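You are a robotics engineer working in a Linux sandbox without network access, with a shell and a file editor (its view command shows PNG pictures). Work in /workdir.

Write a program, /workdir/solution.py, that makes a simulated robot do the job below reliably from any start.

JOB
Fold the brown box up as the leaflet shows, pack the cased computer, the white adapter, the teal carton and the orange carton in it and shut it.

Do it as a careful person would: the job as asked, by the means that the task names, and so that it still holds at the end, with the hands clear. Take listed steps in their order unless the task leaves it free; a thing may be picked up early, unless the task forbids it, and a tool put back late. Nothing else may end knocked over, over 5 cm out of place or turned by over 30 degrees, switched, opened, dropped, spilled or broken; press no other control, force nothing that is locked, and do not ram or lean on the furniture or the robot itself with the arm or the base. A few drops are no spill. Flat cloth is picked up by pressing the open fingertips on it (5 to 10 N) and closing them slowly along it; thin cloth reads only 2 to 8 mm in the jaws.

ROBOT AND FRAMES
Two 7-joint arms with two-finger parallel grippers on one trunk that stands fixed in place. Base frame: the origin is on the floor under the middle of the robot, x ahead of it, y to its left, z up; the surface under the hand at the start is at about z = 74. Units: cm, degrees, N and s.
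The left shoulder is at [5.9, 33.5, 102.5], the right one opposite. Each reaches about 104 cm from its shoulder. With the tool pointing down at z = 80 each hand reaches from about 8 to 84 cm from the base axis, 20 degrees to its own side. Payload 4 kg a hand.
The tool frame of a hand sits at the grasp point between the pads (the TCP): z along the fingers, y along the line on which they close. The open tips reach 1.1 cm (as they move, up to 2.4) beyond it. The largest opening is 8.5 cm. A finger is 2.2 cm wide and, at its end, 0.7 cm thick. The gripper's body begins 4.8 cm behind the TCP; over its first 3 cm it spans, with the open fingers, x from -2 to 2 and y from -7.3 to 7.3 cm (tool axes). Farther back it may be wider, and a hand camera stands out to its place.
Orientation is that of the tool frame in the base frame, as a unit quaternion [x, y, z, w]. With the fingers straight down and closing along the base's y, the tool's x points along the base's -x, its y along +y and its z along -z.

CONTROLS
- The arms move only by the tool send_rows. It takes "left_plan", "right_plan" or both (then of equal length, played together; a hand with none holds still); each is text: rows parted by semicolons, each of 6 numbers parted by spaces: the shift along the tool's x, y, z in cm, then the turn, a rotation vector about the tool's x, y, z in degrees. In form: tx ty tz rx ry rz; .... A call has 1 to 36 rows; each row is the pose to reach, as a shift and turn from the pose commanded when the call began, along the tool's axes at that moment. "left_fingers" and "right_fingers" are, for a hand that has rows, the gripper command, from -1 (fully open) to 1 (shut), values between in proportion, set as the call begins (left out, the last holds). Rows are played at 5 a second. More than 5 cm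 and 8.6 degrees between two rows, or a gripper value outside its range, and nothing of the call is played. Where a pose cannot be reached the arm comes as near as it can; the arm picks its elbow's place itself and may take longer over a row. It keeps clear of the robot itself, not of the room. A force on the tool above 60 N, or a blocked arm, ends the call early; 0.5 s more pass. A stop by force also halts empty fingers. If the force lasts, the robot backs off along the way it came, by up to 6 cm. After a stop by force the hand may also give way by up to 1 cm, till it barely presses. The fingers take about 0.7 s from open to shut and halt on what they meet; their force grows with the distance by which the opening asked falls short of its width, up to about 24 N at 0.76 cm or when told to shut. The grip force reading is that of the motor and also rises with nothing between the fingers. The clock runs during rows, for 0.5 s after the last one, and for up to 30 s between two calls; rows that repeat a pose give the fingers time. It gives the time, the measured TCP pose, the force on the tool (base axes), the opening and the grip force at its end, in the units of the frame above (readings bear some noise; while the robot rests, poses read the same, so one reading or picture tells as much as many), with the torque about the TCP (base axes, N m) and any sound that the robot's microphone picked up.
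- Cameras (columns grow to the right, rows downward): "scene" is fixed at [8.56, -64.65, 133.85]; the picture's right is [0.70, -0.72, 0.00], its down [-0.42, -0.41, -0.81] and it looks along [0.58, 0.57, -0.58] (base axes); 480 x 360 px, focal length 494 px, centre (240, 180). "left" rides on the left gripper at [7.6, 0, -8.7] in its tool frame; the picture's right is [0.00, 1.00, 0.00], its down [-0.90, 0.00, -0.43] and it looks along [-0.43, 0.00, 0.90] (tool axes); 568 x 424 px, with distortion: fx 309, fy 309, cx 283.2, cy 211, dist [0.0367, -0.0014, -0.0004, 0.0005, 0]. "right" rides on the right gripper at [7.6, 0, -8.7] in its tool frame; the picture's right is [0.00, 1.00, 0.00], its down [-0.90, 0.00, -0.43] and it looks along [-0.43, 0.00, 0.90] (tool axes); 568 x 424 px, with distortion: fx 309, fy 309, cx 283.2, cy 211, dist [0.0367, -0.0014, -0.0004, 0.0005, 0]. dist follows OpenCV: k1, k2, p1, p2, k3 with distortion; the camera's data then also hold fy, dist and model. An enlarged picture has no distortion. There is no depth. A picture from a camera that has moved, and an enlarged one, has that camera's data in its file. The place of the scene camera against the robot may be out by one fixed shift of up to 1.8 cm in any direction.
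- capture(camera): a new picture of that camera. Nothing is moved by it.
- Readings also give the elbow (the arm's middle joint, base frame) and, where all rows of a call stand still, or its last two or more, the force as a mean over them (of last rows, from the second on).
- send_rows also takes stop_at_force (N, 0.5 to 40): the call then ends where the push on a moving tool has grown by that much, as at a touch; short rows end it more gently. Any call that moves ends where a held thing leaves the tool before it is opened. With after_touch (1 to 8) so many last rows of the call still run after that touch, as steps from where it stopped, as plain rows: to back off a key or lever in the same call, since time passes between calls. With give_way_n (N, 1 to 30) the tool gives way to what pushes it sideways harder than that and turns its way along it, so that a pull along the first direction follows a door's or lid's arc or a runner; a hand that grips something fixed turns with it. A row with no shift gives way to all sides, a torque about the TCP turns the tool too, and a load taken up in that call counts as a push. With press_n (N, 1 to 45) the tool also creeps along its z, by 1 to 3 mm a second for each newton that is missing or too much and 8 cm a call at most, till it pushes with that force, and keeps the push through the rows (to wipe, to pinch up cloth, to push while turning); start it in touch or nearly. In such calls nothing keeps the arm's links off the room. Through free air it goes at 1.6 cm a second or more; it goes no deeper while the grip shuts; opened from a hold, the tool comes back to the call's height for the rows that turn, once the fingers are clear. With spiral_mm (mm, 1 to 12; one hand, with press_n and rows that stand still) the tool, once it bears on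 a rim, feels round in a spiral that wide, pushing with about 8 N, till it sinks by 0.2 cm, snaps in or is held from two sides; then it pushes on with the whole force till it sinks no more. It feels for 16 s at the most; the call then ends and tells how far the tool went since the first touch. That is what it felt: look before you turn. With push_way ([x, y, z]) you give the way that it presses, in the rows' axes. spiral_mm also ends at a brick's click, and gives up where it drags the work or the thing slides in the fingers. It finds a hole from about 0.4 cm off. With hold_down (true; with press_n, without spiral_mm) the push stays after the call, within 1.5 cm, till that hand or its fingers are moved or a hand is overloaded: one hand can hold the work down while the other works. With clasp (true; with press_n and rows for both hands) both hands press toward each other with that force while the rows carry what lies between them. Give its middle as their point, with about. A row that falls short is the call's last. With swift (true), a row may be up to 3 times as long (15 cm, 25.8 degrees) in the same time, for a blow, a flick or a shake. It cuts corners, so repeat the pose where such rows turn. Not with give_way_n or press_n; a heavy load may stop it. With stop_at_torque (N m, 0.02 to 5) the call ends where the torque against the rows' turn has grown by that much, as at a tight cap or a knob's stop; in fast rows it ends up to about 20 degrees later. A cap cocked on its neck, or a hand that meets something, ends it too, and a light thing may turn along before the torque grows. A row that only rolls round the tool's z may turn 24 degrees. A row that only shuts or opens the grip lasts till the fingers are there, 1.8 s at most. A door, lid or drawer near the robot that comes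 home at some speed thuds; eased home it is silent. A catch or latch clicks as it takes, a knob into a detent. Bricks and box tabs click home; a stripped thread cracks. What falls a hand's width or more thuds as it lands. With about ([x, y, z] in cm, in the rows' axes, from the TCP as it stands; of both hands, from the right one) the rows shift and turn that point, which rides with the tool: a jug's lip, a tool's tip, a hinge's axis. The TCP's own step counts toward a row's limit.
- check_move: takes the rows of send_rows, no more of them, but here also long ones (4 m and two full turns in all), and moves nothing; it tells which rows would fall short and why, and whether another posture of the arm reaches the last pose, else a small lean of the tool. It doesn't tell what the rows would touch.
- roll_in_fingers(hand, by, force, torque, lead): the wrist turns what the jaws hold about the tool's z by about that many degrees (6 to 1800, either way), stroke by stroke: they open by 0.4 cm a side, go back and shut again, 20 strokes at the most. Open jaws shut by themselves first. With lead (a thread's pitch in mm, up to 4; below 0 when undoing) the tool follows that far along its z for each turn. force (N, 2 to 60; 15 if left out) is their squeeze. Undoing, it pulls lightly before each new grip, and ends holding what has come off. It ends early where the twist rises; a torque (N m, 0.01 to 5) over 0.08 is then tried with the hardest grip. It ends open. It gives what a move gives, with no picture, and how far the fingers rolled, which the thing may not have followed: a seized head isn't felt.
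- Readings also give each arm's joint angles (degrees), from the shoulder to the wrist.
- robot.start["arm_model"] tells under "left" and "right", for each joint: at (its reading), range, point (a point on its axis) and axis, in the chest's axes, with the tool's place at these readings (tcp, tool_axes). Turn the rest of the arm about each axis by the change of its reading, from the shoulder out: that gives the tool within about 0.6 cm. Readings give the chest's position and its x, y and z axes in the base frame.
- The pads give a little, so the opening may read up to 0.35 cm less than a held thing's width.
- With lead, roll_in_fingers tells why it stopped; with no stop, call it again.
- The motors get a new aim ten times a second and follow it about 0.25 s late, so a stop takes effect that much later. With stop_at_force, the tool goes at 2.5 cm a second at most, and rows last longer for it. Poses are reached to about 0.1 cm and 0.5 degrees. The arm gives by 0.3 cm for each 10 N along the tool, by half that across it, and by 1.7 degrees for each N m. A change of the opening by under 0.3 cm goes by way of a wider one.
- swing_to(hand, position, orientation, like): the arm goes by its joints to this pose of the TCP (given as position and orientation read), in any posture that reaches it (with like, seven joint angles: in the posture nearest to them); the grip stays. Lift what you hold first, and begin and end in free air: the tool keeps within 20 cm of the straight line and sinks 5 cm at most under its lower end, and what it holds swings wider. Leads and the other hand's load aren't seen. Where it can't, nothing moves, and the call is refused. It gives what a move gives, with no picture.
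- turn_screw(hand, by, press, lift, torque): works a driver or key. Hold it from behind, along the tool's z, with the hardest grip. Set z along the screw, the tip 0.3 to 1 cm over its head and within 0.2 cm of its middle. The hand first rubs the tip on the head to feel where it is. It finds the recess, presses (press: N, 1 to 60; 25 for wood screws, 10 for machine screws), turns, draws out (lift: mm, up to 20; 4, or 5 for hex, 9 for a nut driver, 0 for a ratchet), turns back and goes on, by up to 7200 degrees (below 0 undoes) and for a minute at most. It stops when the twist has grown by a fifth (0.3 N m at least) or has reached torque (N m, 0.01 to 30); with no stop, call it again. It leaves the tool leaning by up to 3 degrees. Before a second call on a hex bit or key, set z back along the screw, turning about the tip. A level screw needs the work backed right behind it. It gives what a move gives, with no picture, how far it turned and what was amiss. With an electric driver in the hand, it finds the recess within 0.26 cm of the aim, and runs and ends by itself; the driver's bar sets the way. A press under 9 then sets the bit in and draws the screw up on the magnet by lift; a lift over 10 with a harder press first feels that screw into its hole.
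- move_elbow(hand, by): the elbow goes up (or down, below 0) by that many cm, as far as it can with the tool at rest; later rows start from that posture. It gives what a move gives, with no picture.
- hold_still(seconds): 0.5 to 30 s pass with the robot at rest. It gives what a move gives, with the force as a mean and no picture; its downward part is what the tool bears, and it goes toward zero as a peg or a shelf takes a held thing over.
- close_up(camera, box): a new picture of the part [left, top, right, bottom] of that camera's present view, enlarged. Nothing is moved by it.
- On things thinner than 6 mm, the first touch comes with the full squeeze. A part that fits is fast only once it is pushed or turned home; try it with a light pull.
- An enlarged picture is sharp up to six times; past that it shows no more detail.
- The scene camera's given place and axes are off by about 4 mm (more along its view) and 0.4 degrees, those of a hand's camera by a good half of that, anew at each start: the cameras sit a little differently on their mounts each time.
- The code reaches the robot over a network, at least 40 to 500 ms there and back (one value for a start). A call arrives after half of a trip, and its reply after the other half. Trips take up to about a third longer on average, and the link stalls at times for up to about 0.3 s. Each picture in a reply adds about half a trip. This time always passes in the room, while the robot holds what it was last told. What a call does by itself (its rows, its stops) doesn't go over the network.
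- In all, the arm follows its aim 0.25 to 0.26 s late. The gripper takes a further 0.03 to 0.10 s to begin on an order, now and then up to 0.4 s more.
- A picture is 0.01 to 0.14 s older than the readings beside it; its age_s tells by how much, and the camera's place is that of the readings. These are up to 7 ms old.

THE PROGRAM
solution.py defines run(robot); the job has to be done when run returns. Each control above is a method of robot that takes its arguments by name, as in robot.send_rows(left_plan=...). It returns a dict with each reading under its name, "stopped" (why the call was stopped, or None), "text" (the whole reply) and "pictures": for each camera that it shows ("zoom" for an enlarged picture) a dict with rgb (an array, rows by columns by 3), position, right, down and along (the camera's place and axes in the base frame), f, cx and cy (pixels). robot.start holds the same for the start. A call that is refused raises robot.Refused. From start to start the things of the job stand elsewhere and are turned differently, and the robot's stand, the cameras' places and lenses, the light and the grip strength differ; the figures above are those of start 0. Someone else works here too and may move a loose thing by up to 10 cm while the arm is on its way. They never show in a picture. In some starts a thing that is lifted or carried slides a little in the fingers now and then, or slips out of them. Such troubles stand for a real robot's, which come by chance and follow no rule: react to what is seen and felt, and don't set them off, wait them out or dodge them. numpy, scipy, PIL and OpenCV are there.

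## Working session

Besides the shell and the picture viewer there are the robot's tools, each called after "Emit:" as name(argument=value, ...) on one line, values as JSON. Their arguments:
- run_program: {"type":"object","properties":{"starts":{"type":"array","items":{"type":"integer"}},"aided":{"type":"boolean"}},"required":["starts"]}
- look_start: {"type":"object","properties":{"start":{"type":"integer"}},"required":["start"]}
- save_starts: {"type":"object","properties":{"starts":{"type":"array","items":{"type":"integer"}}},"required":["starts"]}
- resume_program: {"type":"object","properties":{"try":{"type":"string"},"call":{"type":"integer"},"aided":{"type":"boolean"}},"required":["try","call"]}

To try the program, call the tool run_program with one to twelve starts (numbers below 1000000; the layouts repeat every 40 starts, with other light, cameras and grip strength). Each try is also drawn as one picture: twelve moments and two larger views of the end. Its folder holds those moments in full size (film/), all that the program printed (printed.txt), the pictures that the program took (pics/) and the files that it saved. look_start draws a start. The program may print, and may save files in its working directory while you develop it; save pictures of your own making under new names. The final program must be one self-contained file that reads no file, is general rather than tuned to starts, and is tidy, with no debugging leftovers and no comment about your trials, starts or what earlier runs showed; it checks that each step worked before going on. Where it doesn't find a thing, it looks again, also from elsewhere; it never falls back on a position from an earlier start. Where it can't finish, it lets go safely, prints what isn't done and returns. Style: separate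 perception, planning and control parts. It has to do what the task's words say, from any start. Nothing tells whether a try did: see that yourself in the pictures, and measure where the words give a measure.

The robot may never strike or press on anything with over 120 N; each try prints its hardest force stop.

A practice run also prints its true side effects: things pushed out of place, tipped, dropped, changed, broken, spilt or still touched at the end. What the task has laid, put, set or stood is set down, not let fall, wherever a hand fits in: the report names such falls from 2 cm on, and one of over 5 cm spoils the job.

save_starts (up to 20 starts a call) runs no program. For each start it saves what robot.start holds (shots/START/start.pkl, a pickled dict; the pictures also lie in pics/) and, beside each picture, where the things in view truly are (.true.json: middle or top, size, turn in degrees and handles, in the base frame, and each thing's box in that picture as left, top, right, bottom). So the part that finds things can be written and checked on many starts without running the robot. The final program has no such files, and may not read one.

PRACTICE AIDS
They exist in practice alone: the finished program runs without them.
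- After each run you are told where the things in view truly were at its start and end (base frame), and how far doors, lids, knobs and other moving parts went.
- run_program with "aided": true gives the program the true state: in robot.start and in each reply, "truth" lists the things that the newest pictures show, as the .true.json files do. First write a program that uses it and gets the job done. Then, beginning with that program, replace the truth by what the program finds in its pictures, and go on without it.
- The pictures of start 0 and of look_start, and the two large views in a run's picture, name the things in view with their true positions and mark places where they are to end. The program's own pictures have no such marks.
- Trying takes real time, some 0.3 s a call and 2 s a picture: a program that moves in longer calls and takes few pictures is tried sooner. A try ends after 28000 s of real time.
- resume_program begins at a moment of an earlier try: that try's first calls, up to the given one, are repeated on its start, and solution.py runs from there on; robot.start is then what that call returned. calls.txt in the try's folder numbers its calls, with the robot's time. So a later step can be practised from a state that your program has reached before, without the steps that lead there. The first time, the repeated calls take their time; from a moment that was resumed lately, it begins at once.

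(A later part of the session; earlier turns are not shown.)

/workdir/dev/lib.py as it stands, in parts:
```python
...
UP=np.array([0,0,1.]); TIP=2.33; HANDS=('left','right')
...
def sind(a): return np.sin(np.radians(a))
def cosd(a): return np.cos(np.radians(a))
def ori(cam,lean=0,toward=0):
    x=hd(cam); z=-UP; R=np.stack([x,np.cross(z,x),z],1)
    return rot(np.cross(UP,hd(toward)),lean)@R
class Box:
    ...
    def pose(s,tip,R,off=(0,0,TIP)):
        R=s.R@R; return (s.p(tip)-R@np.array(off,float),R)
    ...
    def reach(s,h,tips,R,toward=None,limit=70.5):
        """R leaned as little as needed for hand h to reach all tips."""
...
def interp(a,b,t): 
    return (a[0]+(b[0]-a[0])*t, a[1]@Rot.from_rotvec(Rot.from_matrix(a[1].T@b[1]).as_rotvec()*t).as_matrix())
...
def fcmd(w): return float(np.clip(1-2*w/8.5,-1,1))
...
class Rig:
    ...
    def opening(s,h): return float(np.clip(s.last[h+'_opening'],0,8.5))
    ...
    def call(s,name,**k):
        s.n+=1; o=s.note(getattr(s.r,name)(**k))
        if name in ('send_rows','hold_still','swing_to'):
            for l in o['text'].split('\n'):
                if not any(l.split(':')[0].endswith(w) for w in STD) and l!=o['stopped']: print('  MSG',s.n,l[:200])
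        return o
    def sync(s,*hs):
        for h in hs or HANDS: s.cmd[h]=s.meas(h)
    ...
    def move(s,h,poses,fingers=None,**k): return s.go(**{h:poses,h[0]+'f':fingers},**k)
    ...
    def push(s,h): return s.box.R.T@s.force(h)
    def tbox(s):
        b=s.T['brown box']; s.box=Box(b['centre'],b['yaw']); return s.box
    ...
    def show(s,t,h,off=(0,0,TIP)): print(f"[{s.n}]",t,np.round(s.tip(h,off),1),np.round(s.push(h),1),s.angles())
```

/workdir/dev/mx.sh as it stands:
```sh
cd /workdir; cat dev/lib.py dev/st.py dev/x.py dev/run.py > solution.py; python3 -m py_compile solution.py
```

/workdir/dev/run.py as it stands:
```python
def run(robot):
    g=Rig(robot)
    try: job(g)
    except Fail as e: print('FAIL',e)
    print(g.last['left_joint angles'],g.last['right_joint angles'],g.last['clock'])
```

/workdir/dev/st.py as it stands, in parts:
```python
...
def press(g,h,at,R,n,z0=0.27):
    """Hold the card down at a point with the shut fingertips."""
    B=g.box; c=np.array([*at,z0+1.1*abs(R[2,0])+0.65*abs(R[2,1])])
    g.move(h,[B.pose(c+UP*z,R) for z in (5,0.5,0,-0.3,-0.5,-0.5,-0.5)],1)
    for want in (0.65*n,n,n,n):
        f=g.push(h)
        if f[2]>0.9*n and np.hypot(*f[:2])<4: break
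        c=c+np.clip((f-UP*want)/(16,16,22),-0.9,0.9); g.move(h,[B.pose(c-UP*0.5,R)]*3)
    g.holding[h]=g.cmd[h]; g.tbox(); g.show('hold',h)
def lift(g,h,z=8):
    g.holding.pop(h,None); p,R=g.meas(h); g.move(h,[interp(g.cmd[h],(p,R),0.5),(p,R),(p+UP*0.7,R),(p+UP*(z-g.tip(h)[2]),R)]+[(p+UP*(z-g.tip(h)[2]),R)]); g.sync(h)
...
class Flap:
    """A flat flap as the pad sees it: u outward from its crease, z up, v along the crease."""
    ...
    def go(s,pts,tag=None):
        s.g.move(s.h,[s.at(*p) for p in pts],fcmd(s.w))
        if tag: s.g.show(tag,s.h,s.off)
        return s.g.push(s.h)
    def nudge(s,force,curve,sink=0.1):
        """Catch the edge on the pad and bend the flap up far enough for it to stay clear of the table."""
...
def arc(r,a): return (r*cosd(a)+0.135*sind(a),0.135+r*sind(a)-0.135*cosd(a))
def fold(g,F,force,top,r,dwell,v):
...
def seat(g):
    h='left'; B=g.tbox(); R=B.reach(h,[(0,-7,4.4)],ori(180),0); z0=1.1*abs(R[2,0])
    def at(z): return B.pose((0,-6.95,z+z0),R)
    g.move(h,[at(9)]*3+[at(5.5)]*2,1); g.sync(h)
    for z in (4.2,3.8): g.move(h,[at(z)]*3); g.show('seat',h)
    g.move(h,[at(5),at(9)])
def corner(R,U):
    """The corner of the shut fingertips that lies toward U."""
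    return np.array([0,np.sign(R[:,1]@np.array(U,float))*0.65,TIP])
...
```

```bash
cd /workdir; ls runs/033_start27 runs/033_start27/film start0/pics; cat runs/033_start27/printed.txt | tail -70; cat dev/e.py; cat shots/27/pics/000_scene.true.json | head -c 3000
```

```text
runs/033_start27:
calls.txt
film
film.png
printed.txt
solution.py

runs/033_start27/film:
00_213s.png
01_225s.png
02_237s.png
03_252s.png
04_266s.png
05_282s.png
06_300s.png
07_317s.png
08_335s.png
09_356s.png
10_375s.png
11_381s.png

start0/pics:
000_left.json
000_left.png
000_right.json
000_right.png
000_scene.json
000_scene.png
  MSG 2 heard: click, click
[2] seat [ 0.  -7.   4.5] [1.2 0.3 3.3] RS89 RFE90 RBE79 FW89 WT82 IW97 box[45.8, -23.7, 74.2] 179.0 t0
[3] seat [-0.  -6.9  4.5] [ 1.4 -1.   8.1] 
[10] hold [-0.   1.4  0.4] [ 0.1 -0.3 18.6] box[45.8, -23.8, 74.1] 179.0 t0
[11] push [ 0.3 28.5  0. ] [0.4 4.3 1.1] 
[12] push [ 0.3 28.5  0. ] [0.5 6.4 1.5] 
[13] nudge [ 0.3 25.4 10.5] [-0.3  2.3  0.4] BW14 LID20 LF2 box[45.8, -23.7, 74.1] 179.0 t0
[14] rel [ 0.1 29.5 10.4] [-0.8 -0.9 -0.1] BW0 LID3
[16] down [ 0.2 29.9  1.1] [ 0.8 -0.3 -0.2] 
[17] half [-0.2 22.2 14. ] [ 0.1  0.6 -1.1] BW21 LID27 box[45.9, -23.7, 74.1] 179.0 t0
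[18] up [-0.2  7.2 19.7] [0.1 0.2 0.2] BW4 LID19
[19] rel [-0.1 26.6 18.9] [ 0.2 -0.3 -1.3] 
grip 2.93 5.4
[25] lifted [  1.4 -34.3   7.5] [-0.  -0.1  0.3] box[45.9, -23.8, 74.1] 179.0 t0
[28] put [-3.5 -1.9  0.5] [-0.   0.1  0.2] 
cased computer [  3.5 -31.6   1.3] 15.0
grip 3.98 4.0
[35] lifted [-26.3 -42.2   7.8] [ 0.3 -0.3 -0.6] 
[38] put [  1.7 -13.9   0.9] [-0.   0.1  1.3] 
{'name': 'white adapter', 'centre': [44.7, -9.8, 75.2], 'size': [6.2, 4.0, 2.5], 'yaw': 179.0, 'tilt': 0, 'foot_top_z': [74.0, 76.5]}
grip 4.02 4.0
[45] lifted [  1.6 -14.    7.7] [ 0.2  0.3 -0.2] 
[48] put [ 4.6 -2.3  1. ] [-0.2  0.4  0. ] 
white adapter [ 4.6 -2.3  1.5] 179.0
grip 3.78 3.8
[55] lifted [-14.7 -32.4   7.9] [ 0.1  0.2 -0.1] 
[58] put [4.  3.6 1.2] [-0.2 -1.1  1.5] 
teal carton [3.9 3.6 1.5] -1.0
grip 4.62 4.6
[65] lifted [ -5.3 -26.2   7.8] [0.  0.3 0.4] 
[68] put [-4.   3.7  1.7] [ 0.3  0.3 -0.3] 
orange carton [-4.1  3.7  1.4] 179.0
[2.2, 4.1, -14.4, 119.1, 10.7, 38.4, -24.0] [-49.4, 10.7, -59.5, 101.7, 12.0, 63.3, -13.7] 380.8
def job(g):
    B=g.tbox(); far=B.o[0]>60
    home(g); B=g.tbox()
    drag(g,Box((58.5,-24) if far else (46,-23),180))
    RL=g.box.reach('left',[(0,-2,0)],ori(-90,32,-90))
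    g.go(right=g.box.pose((11.5,8,8),ori(90)),left=g.box.pose((0,-1.5,6),RL),lf=1)
    press(g,'left',(0,-1.5),RL,27)
    side(g,1)
    g.move('right',[g.box.pose((x,y,8),ori(90)) for x,y in ((8,6),(-8,6))])
    side(g,-1)
    lift(g,'left'); press(g,'left',(0,-14),RL,18)
    for s,f in ((-1,1),(1,1),(1,-1),(-1,-1)): ear(g,s,f)
    lift(g,'left'); RR=ori(180,28,90)
    g.go(left=g.box.pose((0,-15,9),ori(180,10,-60)),right=g.box.pose((0,4,8),RR))
    press(g,'right',(1,4),RR,25)
    front(g); roll(g); lift(g,'right')
{"time_s": 0.0, "things": [{"name": "brown box", "centre": [50.8, -18.1, 74.1], "size": [19.3, 14.8, 0.3], "yaw": 177.0, "tilt": 0, "foot_top_z": [74.0, 74.3], "box": [179, 148, 287, 230]}, {"name": "cased computer", "centre": [45.3, 10.6, 75.3], "size": [8.4, 5.4, 2.7], "yaw": 16.0, "tilt": 0, "foot_top_z": [74.0, 76.7], "box": [144, 275, 197, 318]}, {"name": "brown box inside", "top": [50.8, -18.3, 74.3], "size": [16.6, 11.1], "yaw": 177.0}, {"name": "white adapter", "centre": [73.0, 17.8, 75.2], "size": [6.2, 4.0, 2.5], "yaw": 124.0, "tilt": 0, "foot_top_z": [74.0, 76.5], "box": [30, 239, 55, 268]}, {"name": "teal carton", "centre": [61.2, 8.2, 75.2], "size": [7.4, 3.8, 2.4], "yaw": 102.0, "tilt": 0, "foot_top_z": [74.0, 76.4], "box": [98, 226, 135, 267]}, {"name": "orange carton", "centre": [51.7, 2.2, 75.1], "size": [4.6, 4.0, 2.2], "yaw": 65.0, "tilt": 0, "foot_top_z": [74.0, 76.2], "box": [157, 232, 188, 262]}, {"name": "brown box back wall", "centre": [50.3, -27.6, 74.1], "moves": "turns", "axis": [-1.0, 0.06, 0.0], "pivot": [50.4, -25.5, 74.1], "now": -0.0, "shut_open": [90.0, 0.0], "box": [220, 138, 297, 186]}, {"name": "brown box right back ear", "centre": [38.6, -26.9, 74.1], "handles": [[38.9, -28.6, 74.1]], "moves": "turns", "axis": [-1.0, 0.06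, 0.0], "pivot": [38.7, -24.5, 74.1], "now": 0.0, "shut_open": [90.0, 0.0], "box": [287, 174, 308, 195]}, {"name": "brown box lid", "centre": [49.8, -36.5, 74.1], "moves": "turns", "axis": [-1.0, 0.06, 0.0], "pivot": [50.2, -29.6, 74.1], "now": 0.0, "shut_open": [90.0, 0.0], "box": [232, 109, 325, 174]}, {"name": "brown box right side", "centre": [39.1, -17.5, 74.1], "moves": "turns", "axis": [0.06, 1.0, 0.0], "pivot": [41.2, -17.6, 74.1], "now": 0.0, "shut_open": [90.0, 0.0], "box": [249, 187, 301, 240]}, {"name": "brown box right lid wing", "centre": [39.0, -36.2, 74.1], "handles": [[38.0, -37.0, 74.1]], "moves": "turns", "axis": [0.06, 1.0, 0.0], "pivot": [40.6, -36.0, 74.1], "now": 0.0, "shut_open": [90.0, 0.0], "box": [296, 141, 333, 174]}, {"name": "brown box left back ear", "centre": [62.0, -28.2, 74.1], "handles": [[61.0, -29.9, 74.1]], "moves": "turns", "axis": [-1.0, 0.06, 0.0], "pivot": [62.2, -25.9, 74.1], "now": 0.0, "shut_open": [90.0, 0.0], "box": [207, 132, 230, 148]}, {"name": "brown box left side", "centre": [62.5, -18.8, 74.1], "moves": "turns", "axis": [-0.06, -1.0, 0.0], "pivot": [60.5, -18.7, 74.1], "now": 0.0, "shut_open": [90.0, 0.0], "box": [167, 141, 219, 185]}, {"name": "brown box left lid wing", "centre": [60.5, -37.4, 74.1], "handles": [[61.4, -38.4, 74.1]], "moves": "turns", "axis": [-0.06, -1.0, 0.0], "pivot": [59.0, -37.1, 74.1], "now": 0.0, "shut_open": [90.0, 0.0], "box": [230, 107, 262, 137]}, {"name": "brown box front wall", "centre": [51.4, -8.7, 74.1], "moves": "turns", "axis": [1.0, -0.06, 0.0], "pivot": [51.3, -10.7, 74.1], "now": -0.0, "shut_open": [90.0, 0.0], "box": [166, 186, 248, 244]}, {"name": "brown box lid flap", "centre": [49.3, -45.0, 74.1], "
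```

View /workdir/start0/pics/000_scene.png

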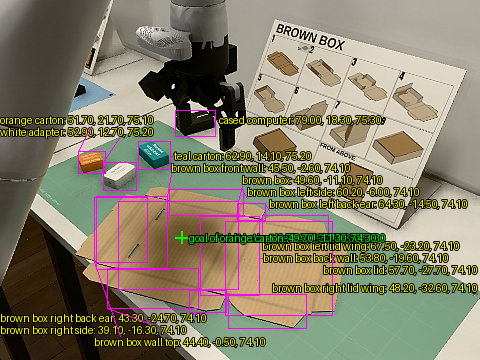

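```bash
cd /workdir; ls runs/003_start0 runs/003_start0/pics 2>/dev/null; ls pics | head -20; ls runs/*/pics 2>/dev/null | head -60; python3 -c "
import json
for t in json.load(open('shots/27/pics/000_scene.true.json'))['things']: print({k:v for k,v in t.items() if k!='box'})"
```

```text
runs/003_start0:
calls.txt
film
film.png
pics
printed.txt
solution.py

runs/003_start0/pics:
000_left.json
000_left.png
000_right.json
000_right.png
000_scene.json
000_scene.png
001_zoom.json
001_zoom.png
002_zoom.json
002_zoom.png
003_zoom.json
003_zoom.png
004_zoom.json
004_zoom.png
005_zoom.json
005_zoom.png
006_zoom.json
006_zoom.png
007_zoom.json
007_zoom.png
008_zoom.json
008_zoom.png
009_zoom.json
009_zoom.png
010_zoom.json
010_zoom.png
runs/003_start0/pics:
000_left.json
000_left.png
000_right.json
000_right.png
000_scene.json
000_scene.png
001_zoom.json
001_zoom.png
002_zoom.json
002_zoom.png
003_zoom.json
003_zoom.png
004_zoom.json
004_zoom.png
005_zoom.json
005_zoom.png
006_zoom.json
006_zoom.png
007_zoom.json
007_zoom.png
008_zoom.json
008_zoom.png
009_zoom.json
009_zoom.png
010_zoom.json
010_zoom.png

runs/004_start27/pics:
000_left.json
000_left.png
000_right.json
000_right.png
000_scene.json
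000_scene.png
024_zoom.json
024_zoom.png
027_scene.json
027_scene.png
029_scene.json
029_scene.png
031_scene.json
031_scene.png
033_scene.json
033_scene.png
035_scene.json
035_scene.png
037_scene.json
037_scene.png
039_scene.json
039_scene.png
041_scene.json
041_scene.png
043_scene.json
043_scene.png
045_scene.json
045_scene.png
047_scene.json
047_scene.png
050_scene.json
{'name': 'brown box', 'centre': [50.8, -18.1, 74.1], 'size': [19.3, 14.8, 0.3], 'yaw': 177.0, 'tilt': 0, 'foot_top_z': [74.0, 74.3]}
{'name': 'cased computer', 'centre': [45.3, 10.6, 75.3], 'size': [8.4, 5.4, 2.7], 'yaw': 16.0, 'tilt': 0, 'foot_top_z': [74.0, 76.7]}
{'name': 'brown box inside', 'top': [50.8, -18.3, 74.3], 'size': [16.6, 11.1], 'yaw': 177.0}
{'name': 'white adapter', 'centre': [73.0, 17.8, 75.2], 'size': [6.2, 4.0, 2.5], 'yaw': 124.0, 'tilt': 0, 'foot_top_z': [74.0, 76.5]}
{'name': 'teal carton', 'centre': [61.2, 8.2, 75.2], 'size': [7.4, 3.8, 2.4], 'yaw': 102.0, 'tilt': 0, 'foot_top_z': [74.0, 76.4]}
{'name': 'orange carton', 'centre': [51.7, 2.2, 75.1], 'size': [4.6, 4.0, 2.2], 'yaw': 65.0, 'tilt': 0, 'foot_top_z': [74.0, 76.2]}
{'name': 'brown box back wall', 'centre': [50.3, -27.6, 74.1], 'moves': 'turns', 'axis': [-1.0, 0.06, 0.0], 'pivot': [50.4, -25.5, 74.1], 'now': -0.0, 'shut_open': [90.0, 0.0]}
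{'name': 'brown box right back ear', 'centre': [38.6, -26.9, 74.1], 'handles': [[38.9, -28.6, 74.1]], 'moves': 'turns', 'axis': [-1.0, 0.06, 0.0], 'pivot': [38.7, -24.5, 74.1], 'now': 0.0, 'shut_open': [90.0, 0.0]}
{'name': 'brown box lid', 'centre': [49.8, -36.5, 74.1], 'moves': 'turns', 'axis': [-1.0, 0.06, 0.0], 'pivot': [50.2, -29.6, 74.1], 'now': 0.0, 'shut_open': [90.0, 0.0]}
{'name': 'brown box right side', 'centre': [39.1, -17.5, 74.1], 'moves': 'turns', 'axis': [0.06, 1.0, 0.0], 'pivot': [41.2, -17.6, 74.1], 'now': 0.0, 'shut_open': [90.0, 0.0]}
{'name': 'brown box right lid wing', 'centre': [39.0, -36.2, 74.1], 'handles': [[38.0, -37.0, 74.1]], 'moves': 'turns', 'axis': [0.06, 1.0, 0.0], 'pivot': [40.6, -36.0, 74.1], 'now': 0.0, 'shut_open': [90.0, 0.0]}
{'name': 'brown box left back ear', 'centre': [62.0, -28.2, 74.1], 'handles': [[61.0, -29.9, 74.1]], 'moves': 'turns', 'axis': [-1.0, 0.06, 0.0], 'pivot': [62.2, -25.9, 74.1], 'now': 0.0, 'shut_open': [90.0, 0.0]}
{'name': 'brown box left side', 'centre': [62.5, -18.8, 74.1], 'moves': 'turns', 'axis': [-0.06, -1.0, 0.0], 'pivot': [60.5, -18.7, 74.1], 'now': 0.0, 'shut_open': [90.0, 0.0]}
{'name': 'brown box left lid wing', 'centre': [60.5, -37.4, 74.1], 'handles': [[61.4, -38.4, 74.1]], 'moves': 'turns', 'axis': [-0.06, -1.0, 0.0], 'pivot': [59.0, -37.1, 74.1], 'now': 0.0, 'shut_open': [90.0, 0.0]}
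{'name': 'brown box front wall', 'centre': [51.4, -8.7, 74.1], 'moves': 'turns', 'axis': [1.0, -0.06, 0.0], 'pivot': [51.3, -10.7, 74.1], 'now': -0.0, 'shut_open': [90.0, 0.0]}
{'name': 'brown box lid flap', 'centre': [49.3, -45.0, 74.1], 'handles': [[49.2, -45.9, 74.1]], 'moves': 'turns', 'axis': [-1.0, 0.06, 0.0], 'pivot': [49.4, -43.4, 74.1], 'now': 0.0, 'shut_open': [90.0, 0.0]}
```

View /workdir/runs/033_start27/film.png

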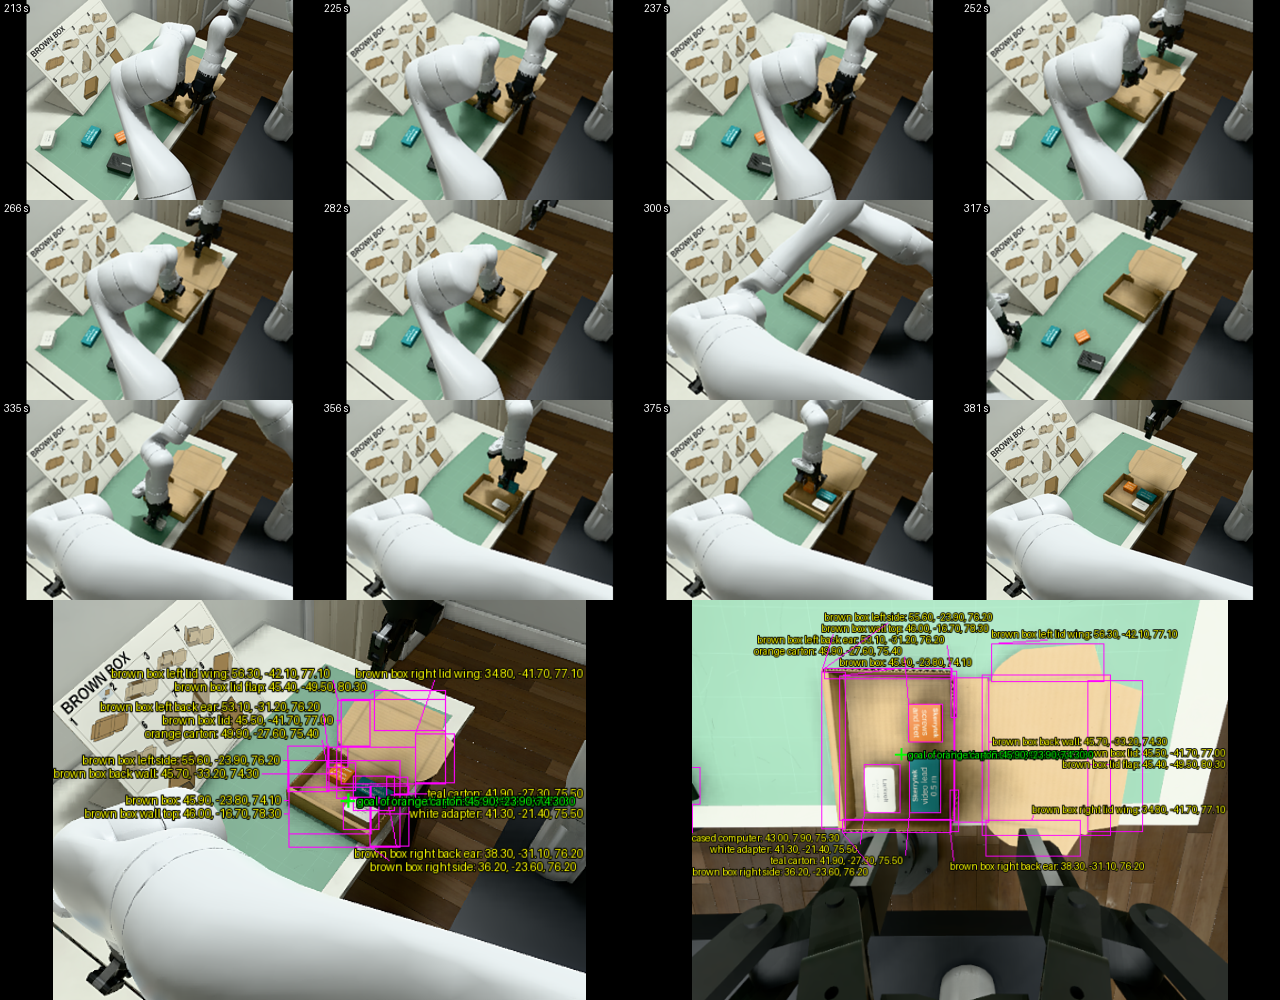

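```bash
cd /workdir; python3 -c "
from PIL import Image
import glob
fs=sorted(glob.glob('runs/003_start0/pics/*zoom.png'))
print([Image.open(f).size for f in fs])
W=Image.new('RGB',(1600,900))
for i,f in enumerate(fs[:12]):
    im=Image.open(f); im.thumbnail((400,300)); W.paste(im,((i%4)*400,(i//4)*300))
W.save('dev/a.png')"
```

```text
[(480, 360), (480, 360), (480, 360), (480, 360), (480, 360), (480, 360), (568, 421), (568, 421), (568, 421), (568, 421)]
```

View /workdir/dev/a.png

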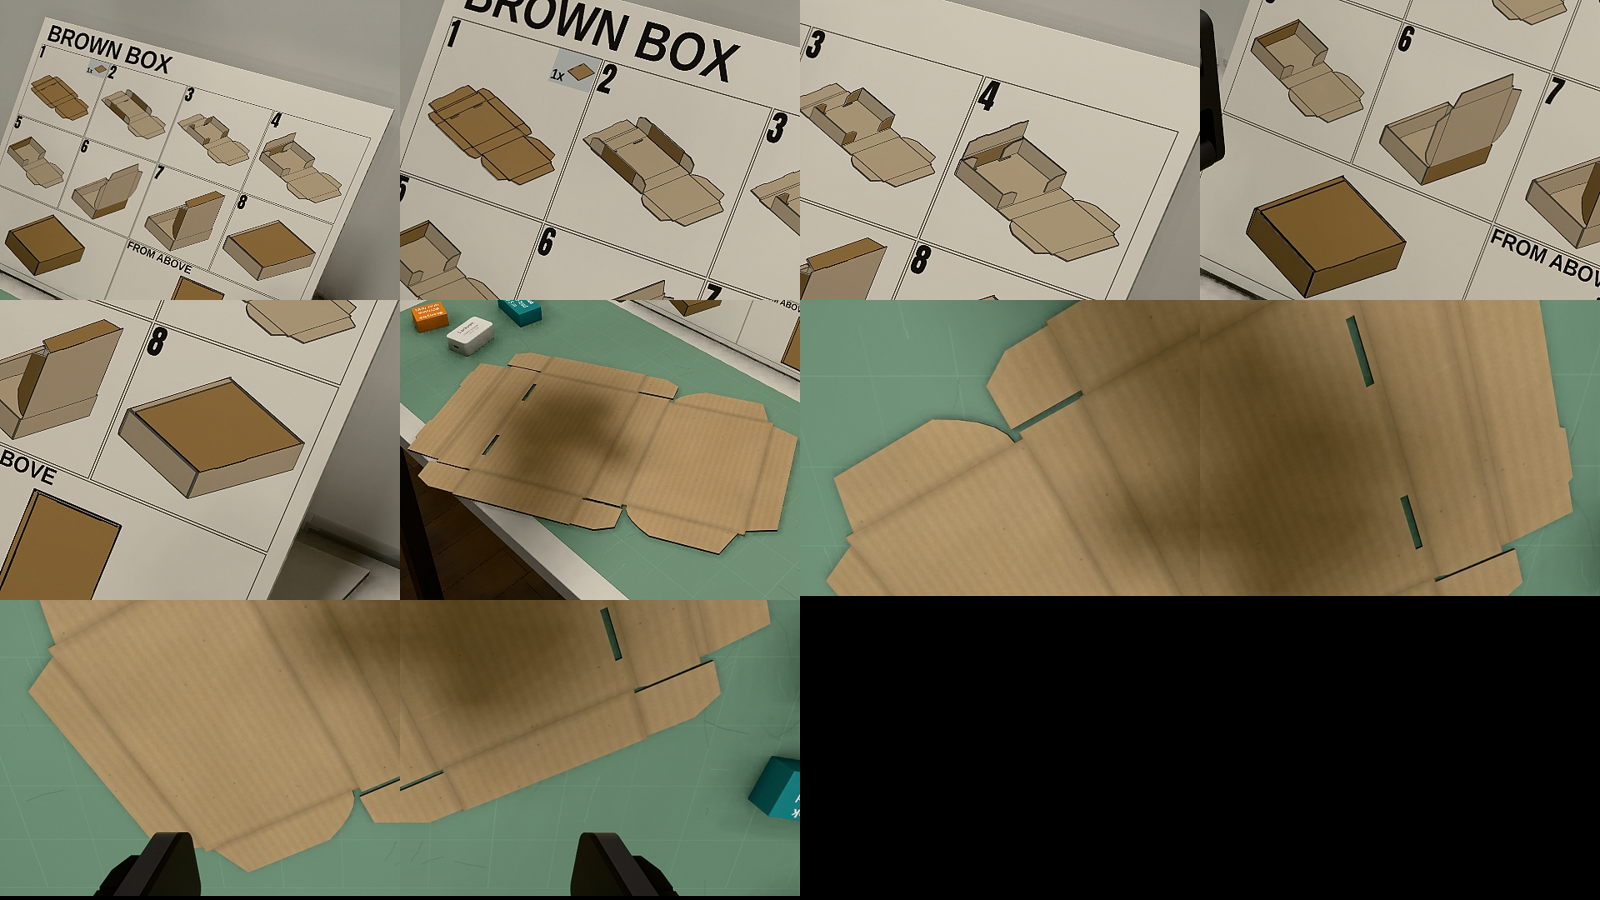

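```bash
cd /workdir; cat > dev/x.py <<'E'
def shift(g,goal):
    h='left'; B=g.tbox()
    R=B.reach(h,[(0,-7,2)],ori(180),0); W=B.R@R
    def at(F,z): return F.pose((0,-7,z+1.1*abs(R[2,0])),R)
    g.move(h,[at(B,9)]*2,fcmd(4)); g.sync(h); g.move(h,[at(B,2)]*2); g.move(h,[at(B,2)]*3,fcmd(0.3)); g.show(f'pinch {g.opening(h)}',h)
    dy=(goal.yaw-B.yaw+180)%360-180
    g.move(h,[at(Box(B.o+(goal.o-B.o)*t,B.yaw+dy*t),2) for t in np.linspace(0,1,12)]+[at(goal,2)]*2)
    g.move(h,[g.cmd[h]]*2,fcmd(4)); g.move(h,at(goal,10)); g.tbox(); g.show('shifted',h)
def wing(g,s,top=165,dwell=6):
    R=ori(90,5,90-90*s)
    g.move('right',g.box.pose((11.5*s,22,8),R))
    fold(g,Flap(g,'right',(9.2*s,20,0),(s,0,0),3.25,R),13,top,2.4,dwell,2.3*s); g.show('wing','right')
def flap(g,top=168,dwell=6):
    h='right'; L=3.27; F=Flap(g,h,(5,25.31,0),(0,1,0),L,ori(180,5,90)); F.go([(L+0.9,10),(L+0.9,7)]); g.sync(h)
    for _ in range(3):
        if F.nudge(14,[(L*cosd(a),L*sind(a)) for a in range(3,40,3)]): break
    R=ori(180,30,90); off=corner(R,(0,-1,0)); B=g.box
    def at(u,z): return B.pose((3,25.31+u,z),R,off)
    F.go([(L+0.9,7)]); g.move(h,[at(L+1.2,5)]*3,1); g.sync(h)
    g.move(h,[at(L+1.2,0.8),at(L+0.5,0.75)]+[at(L*cosd(a)-0.45,max(0.75,L*sind(a)-1.0)) for a in (10,20,28,36,44,52,60)]); g.show('under',h,off)
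    g.move(h,[at(*arc(2.4,a)) for a in list(range(70,top,10))+[top]*dwell*5]); g.show('over',h,off)
    g.move(h,[at(*arc(2.6,a)) for a in (135,110)]+[at(1,L+0.5),at(2,8)]); g.show('rel',h,off)
def job(g):
    seat(g); shift(g,Box((48,-12),180))
    RL=g.box.reach('left',[(0,15,0)],ori(-90,32,-90)); g.go(left=g.box.pose((0,15,10),RL),right=g.box.pose((8,26,10),ori(90)),lf=1); g.sync()
    press(g,'left',(0,15),RL,27)
    wing(g,1); g.move('right',[g.box.pose((x,24,8),ori(90)) for x in (8,-8)]); wing(g,-1)
    g.move('right',g.box.pose((0,27,10),ori(135))); lift(g,'left',5); press(g,'left',(-3,17.5),RL,27)
    flap(g); lift(g,'left',12); g.call('capture',camera='scene')
E
sh dev/mx.sh
```

```text
(no output)
```

Emit:
resume_program(try="runs/032_start27", call=105, aided=true)

```text
start 27: the program ran to its end; ended at 338 s after 47 calls; force stops 1, the hardest at 60 N; side effects: kit box lid is still touched; picture: runs/034_start27/film.png
truly, at the start (base frame, cm): brown box middle [50.8, -18.1, 74.1], turned 177.0 degrees; cased computer middle [45.3, 10.6, 75.3], turned 16.0 degrees; brown box inside top [50.8, -18.3, 74.3], turned 177.0 degrees; white adapter middle [73.0, 17.8, 75.2], turned 124.0 degrees; teal carton middle [61.2, 8.2, 75.2], turned 102.0 degrees; orange carton middle [51.7, 2.2, 75.1], turned 65.0 degrees; brown box back wall middle [50.3, -27.6, 74.1], turned to -0.0 degrees (shut 90.0, open 0.0); brown box right back ear middle [38.6, -26.9, 74.1], turned to 0.0 degrees (shut 90.0, open 0.0); brown box lid middle [49.8, -36.5, 74.1], turned to 0.0 degrees (shut 90.0, open 0.0); brown box right side middle [39.1, -17.5, 74.1], turned to 0.0 degrees (shut 90.0, open 0.0); brown box right lid wing middle [39.0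, -36.2, 74.1], turned to 0.0 degrees (shut 90.0, open 0.0); brown box left back ear middle [62.0, -28.2, 74.1], turned to 0.0 degrees (shut 90.0, open 0.0); brown box left side middle [62.5, -18.8, 74.1], turned to 0.0 degrees (shut 90.0, open 0.0); brown box left lid wing middle [60.5, -37.4, 74.1], turned to 0.0 degrees (shut 90.0, open 0.0); brown box front wall middle [51.4, -8.7, 74.1], turned to -0.0 degrees (shut 90.0, open 0.0); brown box lid flap middle [49.3, -45.0, 74.1], turned to 0.0 degrees (shut 90.0, open 0.0)
truly, at the end (base frame, cm): brown box middle [47.8, -12.3, 74.2], turned -180.0 degrees; cased computer middle [45.3, 10.6, 75.3], turned 16.0 degrees; brown box inside top [47.8, -12.4, 74.3], turned -180.0 degrees; white adapter middle [73.0, 17.8, 75.2], turned 124.0 degrees; teal carton middle [61.2, 8.2, 75.2], turned 102.0 degrees; orange carton middle [51.7, 2.2, 75.1], turned 65.0 degrees; brown box lid middle [47.9, -30.7, 74.1], turned to 0.1 degrees (shut 90.0, open 0.0); brown box left lid wing middle [57.2, -30.9, 75.7], turned to 86.3 degrees (shut 90.0, open 0.0); brown box back wall middle [47.8, -21.7, 74.2], turned to -0.1 degrees (shut 90.0, open 0.0); brown box left back ear middle [55.2, -19.5, 76.3], turned to 83.9 degrees (shut 90.0, open 0.0); brown box lid flap middle [47.9, -39.2, 74.2], turned to 0.6 degrees (shut 90.0, open 0.0); brown box right lid wing middle [38.7, -31.0, 75.7], turned to 89.1 degrees (shut 90.0, open 0.0); brown box right back ear middle [40.4, -19.8, 76.2], turned to 79.1 degrees (shut 90.0, open 0.0); brown box left side middle [57.5, -12.2, 76.2], turned to 88.5 degrees (shut 90.0, open 0.0); brown box right side middle [38.1, -12.3, 76.2], turned to 89.2 degrees (shut 90.0, open 0.0); brown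 box inner wall middle [47.7, -5.5, 76.3], turned to 96.2 degrees (shut 90.0, open 0.0)
truly, parts that move: brown box back wall turns from 90 (shut) to 0 (open) degrees: -0 at the start, -0.2 to -0 on the way, -0.1 at the end; brown box right back ear turns from 90 (shut) to 0 (open) degrees: 0 at the start, 0 to 79.2 on the way, 79.1 at the end; brown box lid turns from 90 (shut) to 0 (open) degrees: 0 at the start, 0 to 0.2 on the way, 0.1 at the end; brown box right side turns from 90 (shut) to 0 (open) degrees: 0 at the start, 0 to 90.1 on the way, 89.2 at the end; brown box right lid wing turns from 90 (shut) to 0 (open) degrees: 0 at the start, 0 to 151.9 on the way, 89.1 at the end; brown box left back ear turns from 90 (shut) to 0 (open) degrees: 0 at the start, 0 to 84 on the way, 83.9 at the end; brown box left side turns from 90 (shut) to 0 (open) degrees: 0 at the start, 0 to 88.6 on the way, 88.5 at the end; brown box left lid wing turns from 90 (shut) to 0 (open) degrees: 0 at the start, 0 to 147.4 on the way, 86.3 at the end
  MSG 2 heard: click, click
[2] seat [-0.  -6.9  4.5] [1.3 0.4 3.4] RS89 LS89 RFE90 RBE79 LBE84 FW89 WT83 IW96 box[45.8, -23.7, 74.2] 179.0 t0
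[3] seat [ 0.  -6.9  4.5] [ 1.  -0.8  6.8] 
[7] pinch 0.95 [ 0.  -6.9  1.9] [ 0.  -0.   0.1] box[45.8, -23.9, 74.2] 179.0 t0
[10] shifted [ 0.1 -7.  10.1] [-0.4 -0.8  0.1] box[48.2, -12.0, 74.2] -180.0 t0
[16] hold [-0.  15.   0.9] [ 0.5 -0.1 23.8] box[48.2, -12.1, 74.1] -180.0 t0
[19] push [12.3 20.1 -0. ] [ 9.1 -0.8  3.9] 
[20] push [12.  20.1  0. ] [12.   0.2  4.8] box[48.3, -12.1, 74.1] -179.0 t0
[21] push [11.8 20.2 -0. ] [12.8  1.8  5.2] box[48.3, -12.0, 74.1] -179.0 t0
[22] push [11.7 20.2 -0. ] [14.3  2.3  5.8] box[48.4, -12.0, 74.1] -178.0 t0
[23] nudge [11.  20.2  1.7] [11.1  2.7  0.2] RW30 box[48.4, -11.9, 74.2] -178.0 t0
[24] rel [12.8 20.1  1.9] [0.5 0.3 0.9] RW9
[25] under [10.7 20.1  1.8] [12.  -0.4  2.9] RW42
[26] over [ 6.3 22.3  1.1] [1.2 0.8 6.2] RW150 box[48.1, -12.1, 74.2] -176.0 t0
[27] dwell [ 6.3 22.3  1. ] [ 1.4 -0.3  5.3] RW152
[28] rel [10.1 22.4  7.8] [0.7 0.1 0.1] RW89
[28] wing [ 7.2 22.   7. ] [0.7 0.1 0.1] 
[32] push [-11.9  20.1   0. ] [-5.5 -0.9  0.3] box[47.9, -12.1, 74.2] -177.0 t0
[33] push [-11.5  20.1   0.1] [-8.1  1.6 -0.2] LW2 box[47.7, -12.0, 74.2] -177.0 t0
[34] push [-11.2  20.2   0.2] [-11.2   2.4  -0.1] box[47.6, -12.1, 74.2] -178.0 t0
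[35] nudge [-10.   20.    1.7] [-1.1 -0.4  0.3] LW5
[36] rel [-12.2  19.9   1.7] [ 0.8 -0.4  0.6] 
[37] push [-11.2  20.    0.2] [-10.3  -0.3   0.2] LW8
[38] push [-11.   20.1   0.2] [-12.2   0.5   0.5] box[47.6, -12.1, 74.1] -178.0 t0
[39] nudge [-10.2  20.1   2. ] [-7.4  1.3  1.1] LW43 box[47.6, -12.1, 74.2] -179.0 t0
[40] rel [-12.1  19.9   1.7] [ 1.  -0.1  0.1] LW18
[41] under [-9.4 20.   2. ] [-4.3 -0.1 -0.8] LW61
[42] over [-5.9 22.2  1.3] [-1.2 -0.3  5.6] LW144 box[47.8, -12.3, 74.2] -180.0 t0
[43] dwell [-5.8 22.2  1.3] [-1.3 -0.6  5. ] LW147
[44] rel [-9.4 22.2  7.7] [-0.6  0.4  0.8] LW86
[44] wing [-6.9 21.6  6.9] [-0.6  0.4  0.8] 
  STOP 47 stopped in row 4 (left hand): the force on the tool passed its limit at 60 N (the readings are from after the stop); the commanded pose is now the measured one
FAIL stopped in row 4 (left hand): the force on the tool passed its limit at 60 N (the readings are from after the stop); the commanded pose is now the measured one
[36.3, 65.8, -20.4, 60.6, -9.4, 33.5, -124.2] [-30.2, 32.8, -31.6, 105.9, 23.3, 47.6, -58.2] 337.7
```

View /workdir/runs/034_start27/film.png

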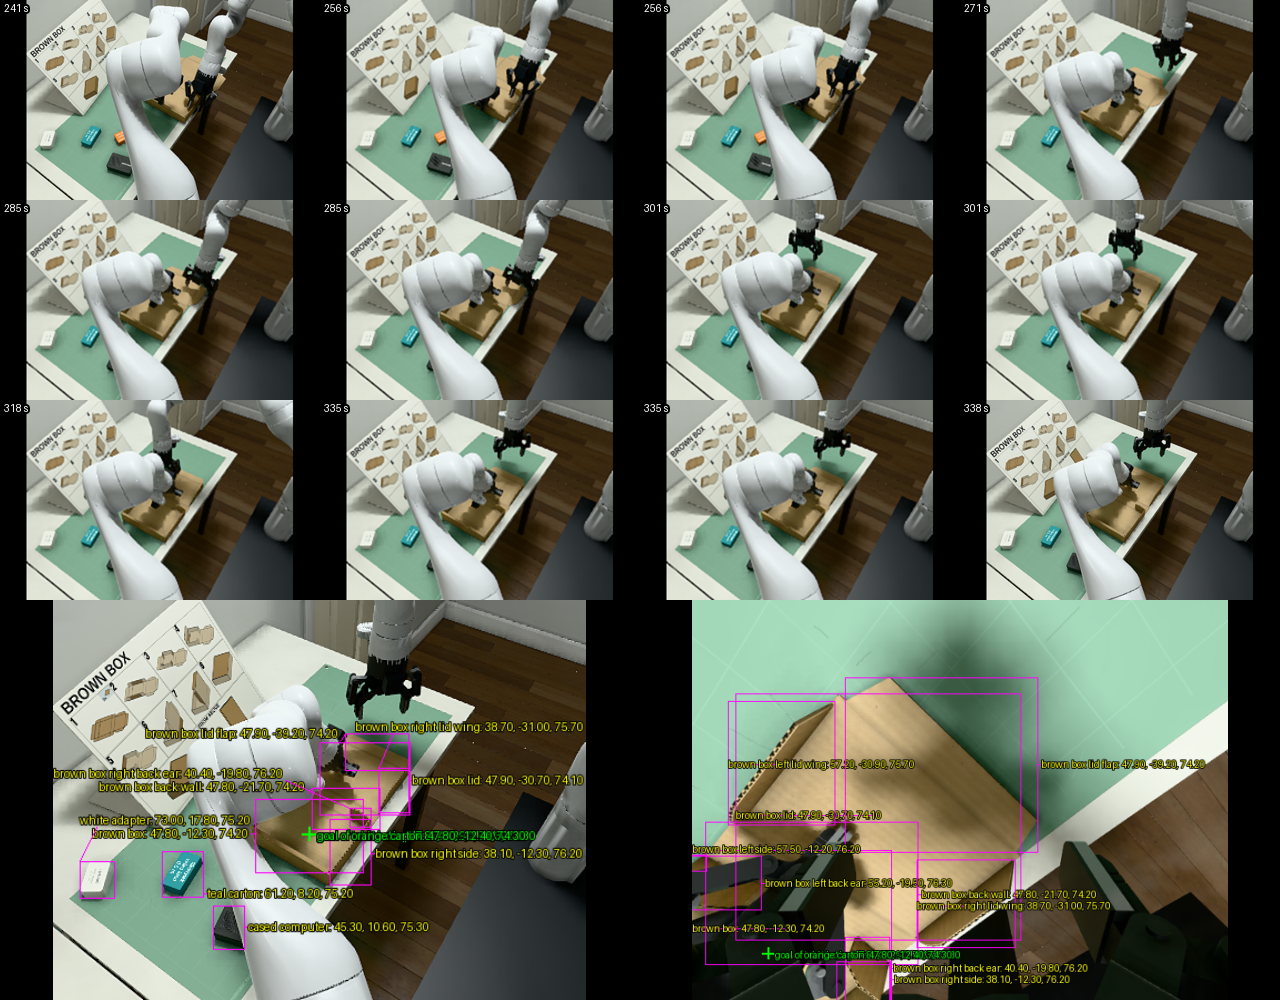

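```bash
cd /workdir; python3 - <<'E'
s=open('dev/st.py').read()
s=s.replace("""    g.move(h,[B.pose(c+UP*z,R) for z in (5,0.5,0,-0.3,-0.5,-0.5,-0.5)],1)
""","""    g.move(h,[B.pose(c+UP*z,R) for z in (5,3,1.6,1.2,1.2,1.2)],1); g.show('pre',h); g.sync(h)
    g.move(h,[B.pose(c+UP*z,R) for z in (0.6,0.2,-0.1,-0.3,-0.5,-0.5,-0.5)])
""")
open('dev/st.py','w').write(s)
s=open('dev/x.py').read()
s=s[:s.index('def job')]+'''
def raise_lid(g):
    h='right'; B=g.tbox()
    def at(a,z=1.2): 
        R=ori(180,a/2,-90); return B.pose((0,7.4+17.85*cosd(a)-z*sind(a/2),17.85*sind(a)+z*cosd(a/2)),R)
    g.move(h,[at(0,8)]*2,fcmd(4)); g.sync(h); g.move(h,[at(0)]*2); g.move(h,[at(0)]*3,1); g.show(f'pinch {g.opening(h)}',h)
    g.move(h,[at(a) for a in range(4,50,4)]+[at(48)]*5); g.show('raised',h)
    g.move(h,[at(a) for a in (40,32,26)]); g.move(h,[at(26)]*2,fcmd(4)); g.move(h,[at(26,8)]); g.show('rel',h)
    R=ori(180,45,90); off=corner(R,(0,-1,0))
    def at(y,z): return B.pose((0,y,z),R,off)
    g.move(h,[at(29,16),at(29,2),at(28,1.6),at(28,1.6)],1); g.sync(h)
    for y,z in ((20,1.6),(15,1.6),(11.5,1.6),(9.5,2),(7.6,2.6)):
        g.move(h,at(y,z),step=1); g.show('sweep',h,off)
    g.move(h,[at(7.6,2.6)]*15); g.show('dwell',h,off)
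def close(g):
    h='right'; B=g.box
    RL=B.reach('left',[(0,-7,4)],ori(180,45,-90),0)
    lift(g,'left',8); g.move('left',[B.pose((0,-8,8),RL),B.pose((0,-7.3,5.4),RL),B.pose((0,-7.3,5.4),RL)]); g.sync('left')
    g.move('left',[B.pose((0,-7.3,4.5),RL)]*3); g.show('stop','left'); g.holding['left']=g.cmd['left']
    def at(b,r=11,lean=None):
        R=ori(180,np.interp(b,(0,60),(45,0)),90); d=np.array([0,-sind(b),cosd(b)]); n=np.array([0,cosd(b),sind(b)])
        return B.pose(np.array([0,7.4,4.11])+d*r+n*0.15,R,corner(R,(0,-1,0)))
    g.move(h,[at(10,2),at(10,11)],step=1.5); g.show('lid',h)
    for b in (30,45,55,62):
        g.move(h,at(b),step=0.7); g.show(f'close {b}',h)
    g.holding.pop('left'); g.move('left',[B.pose((0,-8.5,6),RL),B.pose((0,-10,5),RL),B.pose((0,-9.5,2.5),RL),B.pose((0,-8.3,2.2),RL)]); 
    for b in (70,76,82,86,90):
        g.move(h,at(b),step=0.5); g.show(f'close {b}',h)
        if g.push(h)[2]>12: break
    g.move(h,[g.cmd[h]]*25); g.show('dwell',h)
    g.move(h,[at(b-5),at(b-15),at(b-30),at(b-45)],step=1); g.show('rel',h)
    g.move('left',B.pose((0,-16,12),RL))
def job(g):
    g.tbox(); RL=g.box.reach('left',[(0,15,0)],ori(-90,32,-90))
    press(g,'left',(-3,17.5),RL,27)
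    flap(g); lift(g,'left',12); RL=g.box.reach('left',[(0,-1,0)],ori(180,25,-90),0); g.move('left',g.box.pose((0,-1,11),RL))
    press(g,'left',(0,-1),RL,15); raise_lid(g); close(g)
'''
open('dev/x.py','w').write(s)
E
sh dev/mx.sh
```

```text
(no output)
```

Emit:
resume_program(try="runs/034_start27", call=151, aided=true)

```text
start 27: the program ran to its end; ended at 408 s after 35 calls; force stops 1, the hardest at 60 N; side effects: kit box is still touched; picture: runs/035_start27/film.png
truly, at the start (base frame, cm): brown box middle [50.8, -18.1, 74.1], turned 177.0 degrees; cased computer middle [45.3, 10.6, 75.3], turned 16.0 degrees; brown box inside top [50.8, -18.3, 74.3], turned 177.0 degrees; white adapter middle [73.0, 17.8, 75.2], turned 124.0 degrees; teal carton middle [61.2, 8.2, 75.2], turned 102.0 degrees; orange carton middle [51.7, 2.2, 75.1], turned 65.0 degrees; brown box back wall middle [50.3, -27.6, 74.1], turned to -0.0 degrees (shut 90.0, open 0.0); brown box right back ear middle [38.6, -26.9, 74.1], turned to 0.0 degrees (shut 90.0, open 0.0); brown box lid middle [49.8, -36.5, 74.1], turned to 0.0 degrees (shut 90.0, open 0.0); brown box right side middle [39.1, -17.5, 74.1], turned to 0.0 degrees (shut 90.0, open 0.0); brown box right lid wing middle [39.0, -36.2, 74.1], turned to 0.0 degrees (shut 90.0, open 0.0); brown box left back ear middle [62.0, -28.2, 74.1], turned to 0.0 degrees (shut 90.0, open 0.0); brown box left side middle [62.5, -18.8, 74.1], turned to 0.0 degrees (shut 90.0, open 0.0); brown box left lid wing middle [60.5, -37.4, 74.1], turned to 0.0 degrees (shut 90.0, open 0.0); brown box front wall middle [51.4, -8.7, 74.1], turned to -0.0 degrees (shut 90.0, open 0.0); brown box lid flap middle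 [49.3, -45.0, 74.1], turned to 0.0 degrees (shut 90.0, open 0.0)
truly, at the end (base frame, cm): brown box middle [49.0, -4.6, 74.1], turned 178.0 degrees; cased computer middle [45.3, 10.6, 75.3], turned 16.0 degrees; brown box inside top [49.0, -4.8, 74.3], turned 178.0 degrees; teal carton middle [61.2, 8.2, 75.2], turned 102.0 degrees; orange carton middle [51.6, 5.2, 75.1], turned 88.0 degrees; brown box lid flap middle [48.3, -28.9, 79.9], turned to 90.8 degrees (shut 90.0, open 0.0); brown box back wall middle [48.7, -14.1, 74.4], turned to 7.5 degrees (shut 90.0, open 0.0); brown box right back ear middle [41.4, -11.9, 76.2], turned to 78.8 degrees (shut 90.0, open 0.0); brown box lid middle [48.5, -22.7, 76.5], turned to 7.9 degrees (shut 90.0, open 0.0); brown box left back ear middle [56.2, -12.2, 76.2], turned to 83.5 degrees (shut 90.0, open 0.0); brown box right side middle [39.4, -4.3, 76.2], turned to 88.7 degrees (shut 90.0, open 0.0); brown box left lid wing middle [57.8, -22.9, 78.1], turned to 86.2 degrees (shut 90.0, open 0.0); brown box left side middle [58.7, -4.9, 76.2], turned to 88.7 degrees (shut 90.0, open 0.0); brown box right lid wing middle [39.2, -22.3, 78.1], turned to 89.0 degrees (shut 90.0, open 0.0); brown box inner wall middle [49.3, 2.1, 76.3], turned to 94.2 degrees (shut 90.0, open 0.0); brown box wall top middle [49.3, 2.5, 78.3], turned to 84.8 degrees (shut 90.0, open 0.0)
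truly, parts that move: brown box back wall turns from 90 (shut) to 0 (open) degrees: -0 at the start, -0.2 to 27.3 on the way, 7.5 at the end; brown box right back ear turns from 90 (shut) to 0 (open) degrees: 0 at the start, 0 to 80.7 on the way, 78.8 at the end; brown box lid turns from 90 (shut) to 0 (open) degrees: 0 at the start, 0 to 24.4 on the way, 7.9 at the end; brown box right side turns from 90 (shut) to 0 (open) degrees: 0 at the start, 0 to 90.1 on the way, 88.7 at the end; brown box right lid wing turns from 90 (shut) to 0 (open) degrees: 0 at the start, 0 to 151.9 on the way, 89 at the end; brown box left back ear turns from 90 (shut) to 0 (open) degrees: 0 at the start, 0 to 84 on the way, 83.5 at the end; brown box left side turns from 90 (shut) to 0 (open) degrees: 0 at the start, 0 to 88.7 on the way, 88.7 at the end; brown box left lid wing turns from 90 (shut) to 0 (open) degrees: 0 at the start, 0 to 147.4 on the way, 86.2 at the end
[1] pre [-3.1 17.5  2.1] [-0.1 -0.1  0.1] RS89 LS88 RBE79 LBE84 IW96 RW89 LW86 box[47.8, -12.3, 74.2] -180.0 t0
[6] hold [-3.  17.6  0.9] [ 1.5  0.1 23.7] 
[8] push [ 5.3 28.2  0. ] [ 2.2 10.7  2.5] box[48.1, -12.1, 74.2] 179.0 t0
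[9] push [ 5.3 28.   0. ] [ 2.7 13.1  2.8] box[48.4, -11.9, 74.2] 179.0 t0
[10] push [ 5.4 27.9  0. ] [ 3.6 13.9  3.4] box[48.6, -11.8, 74.2] 178.0 t0
[11] nudge [ 5.4 26.9  2.1] [ 2.2 11.1  3.2] LF40 box[48.8, -11.7, 74.2] 178.0 t0
[12] rel [ 5.1 28.9  2. ] [-0.6  0.4  0.3] LF15
[15] under [ 2.8 26.8  1.9] [ 1.4  8.2 -0.5] LF42
[17] over [ 2.7 22.9  1.2] [-0.9  1.2  8. ] LF154
[18] rel [ 2.9 27.2  8. ] [-0.4  0.9  0.2] LF90
[21] pre [-0.1 -0.9  1.5] [-0.2 -0.3 -0.2] RFE90 FW89 WT83
[25] hold [ 0.8 -0.4  0.6] [ 0.6 -0.9 13.7] 
[28] pinch 0.28 [ 0.2 25.3  1.1] [0.2 0.6 0. ] WT85 IW94 box[48.8, -11.6, 74.1] 178.0 t0
[29] raised [ 0.1 18.9 14.3] [ 0.1 -0.4 -2.3] RBE81 BW27 LID24 LF61 box[48.8, -11.7, 74.3] 178.0 t1
[32] rel [-0.  21.7 15.6] [ 0.2  1.1 -0.2] RBE79 BW7 LF76 box[48.8, -11.6, 74.1] 178.0 t0
[34] sweep [-0.1 20.6  1.7] [-1.4 11.5  3.6] BW3 LID16 LF93 box[48.9, -9.8, 74.1] 178.0 t0
  STOP 35 stopped in row 5 (left hand): the force on the tool passed its limit at 60 N (the readings are from after the stop); the commanded pose is now the measured one
FAIL stopped in row 5 (left hand): the force on the tool passed its limit at 60 N (the readings are from after the stop); the commanded pose is now the measured one
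[14.4, 56.8, -36.6, 91.2, 22.7, 24.7, -52.3] [-55.7, 68.3, -51.6, 103.4, 7.5, 39.3, 13.3] 408.1
```

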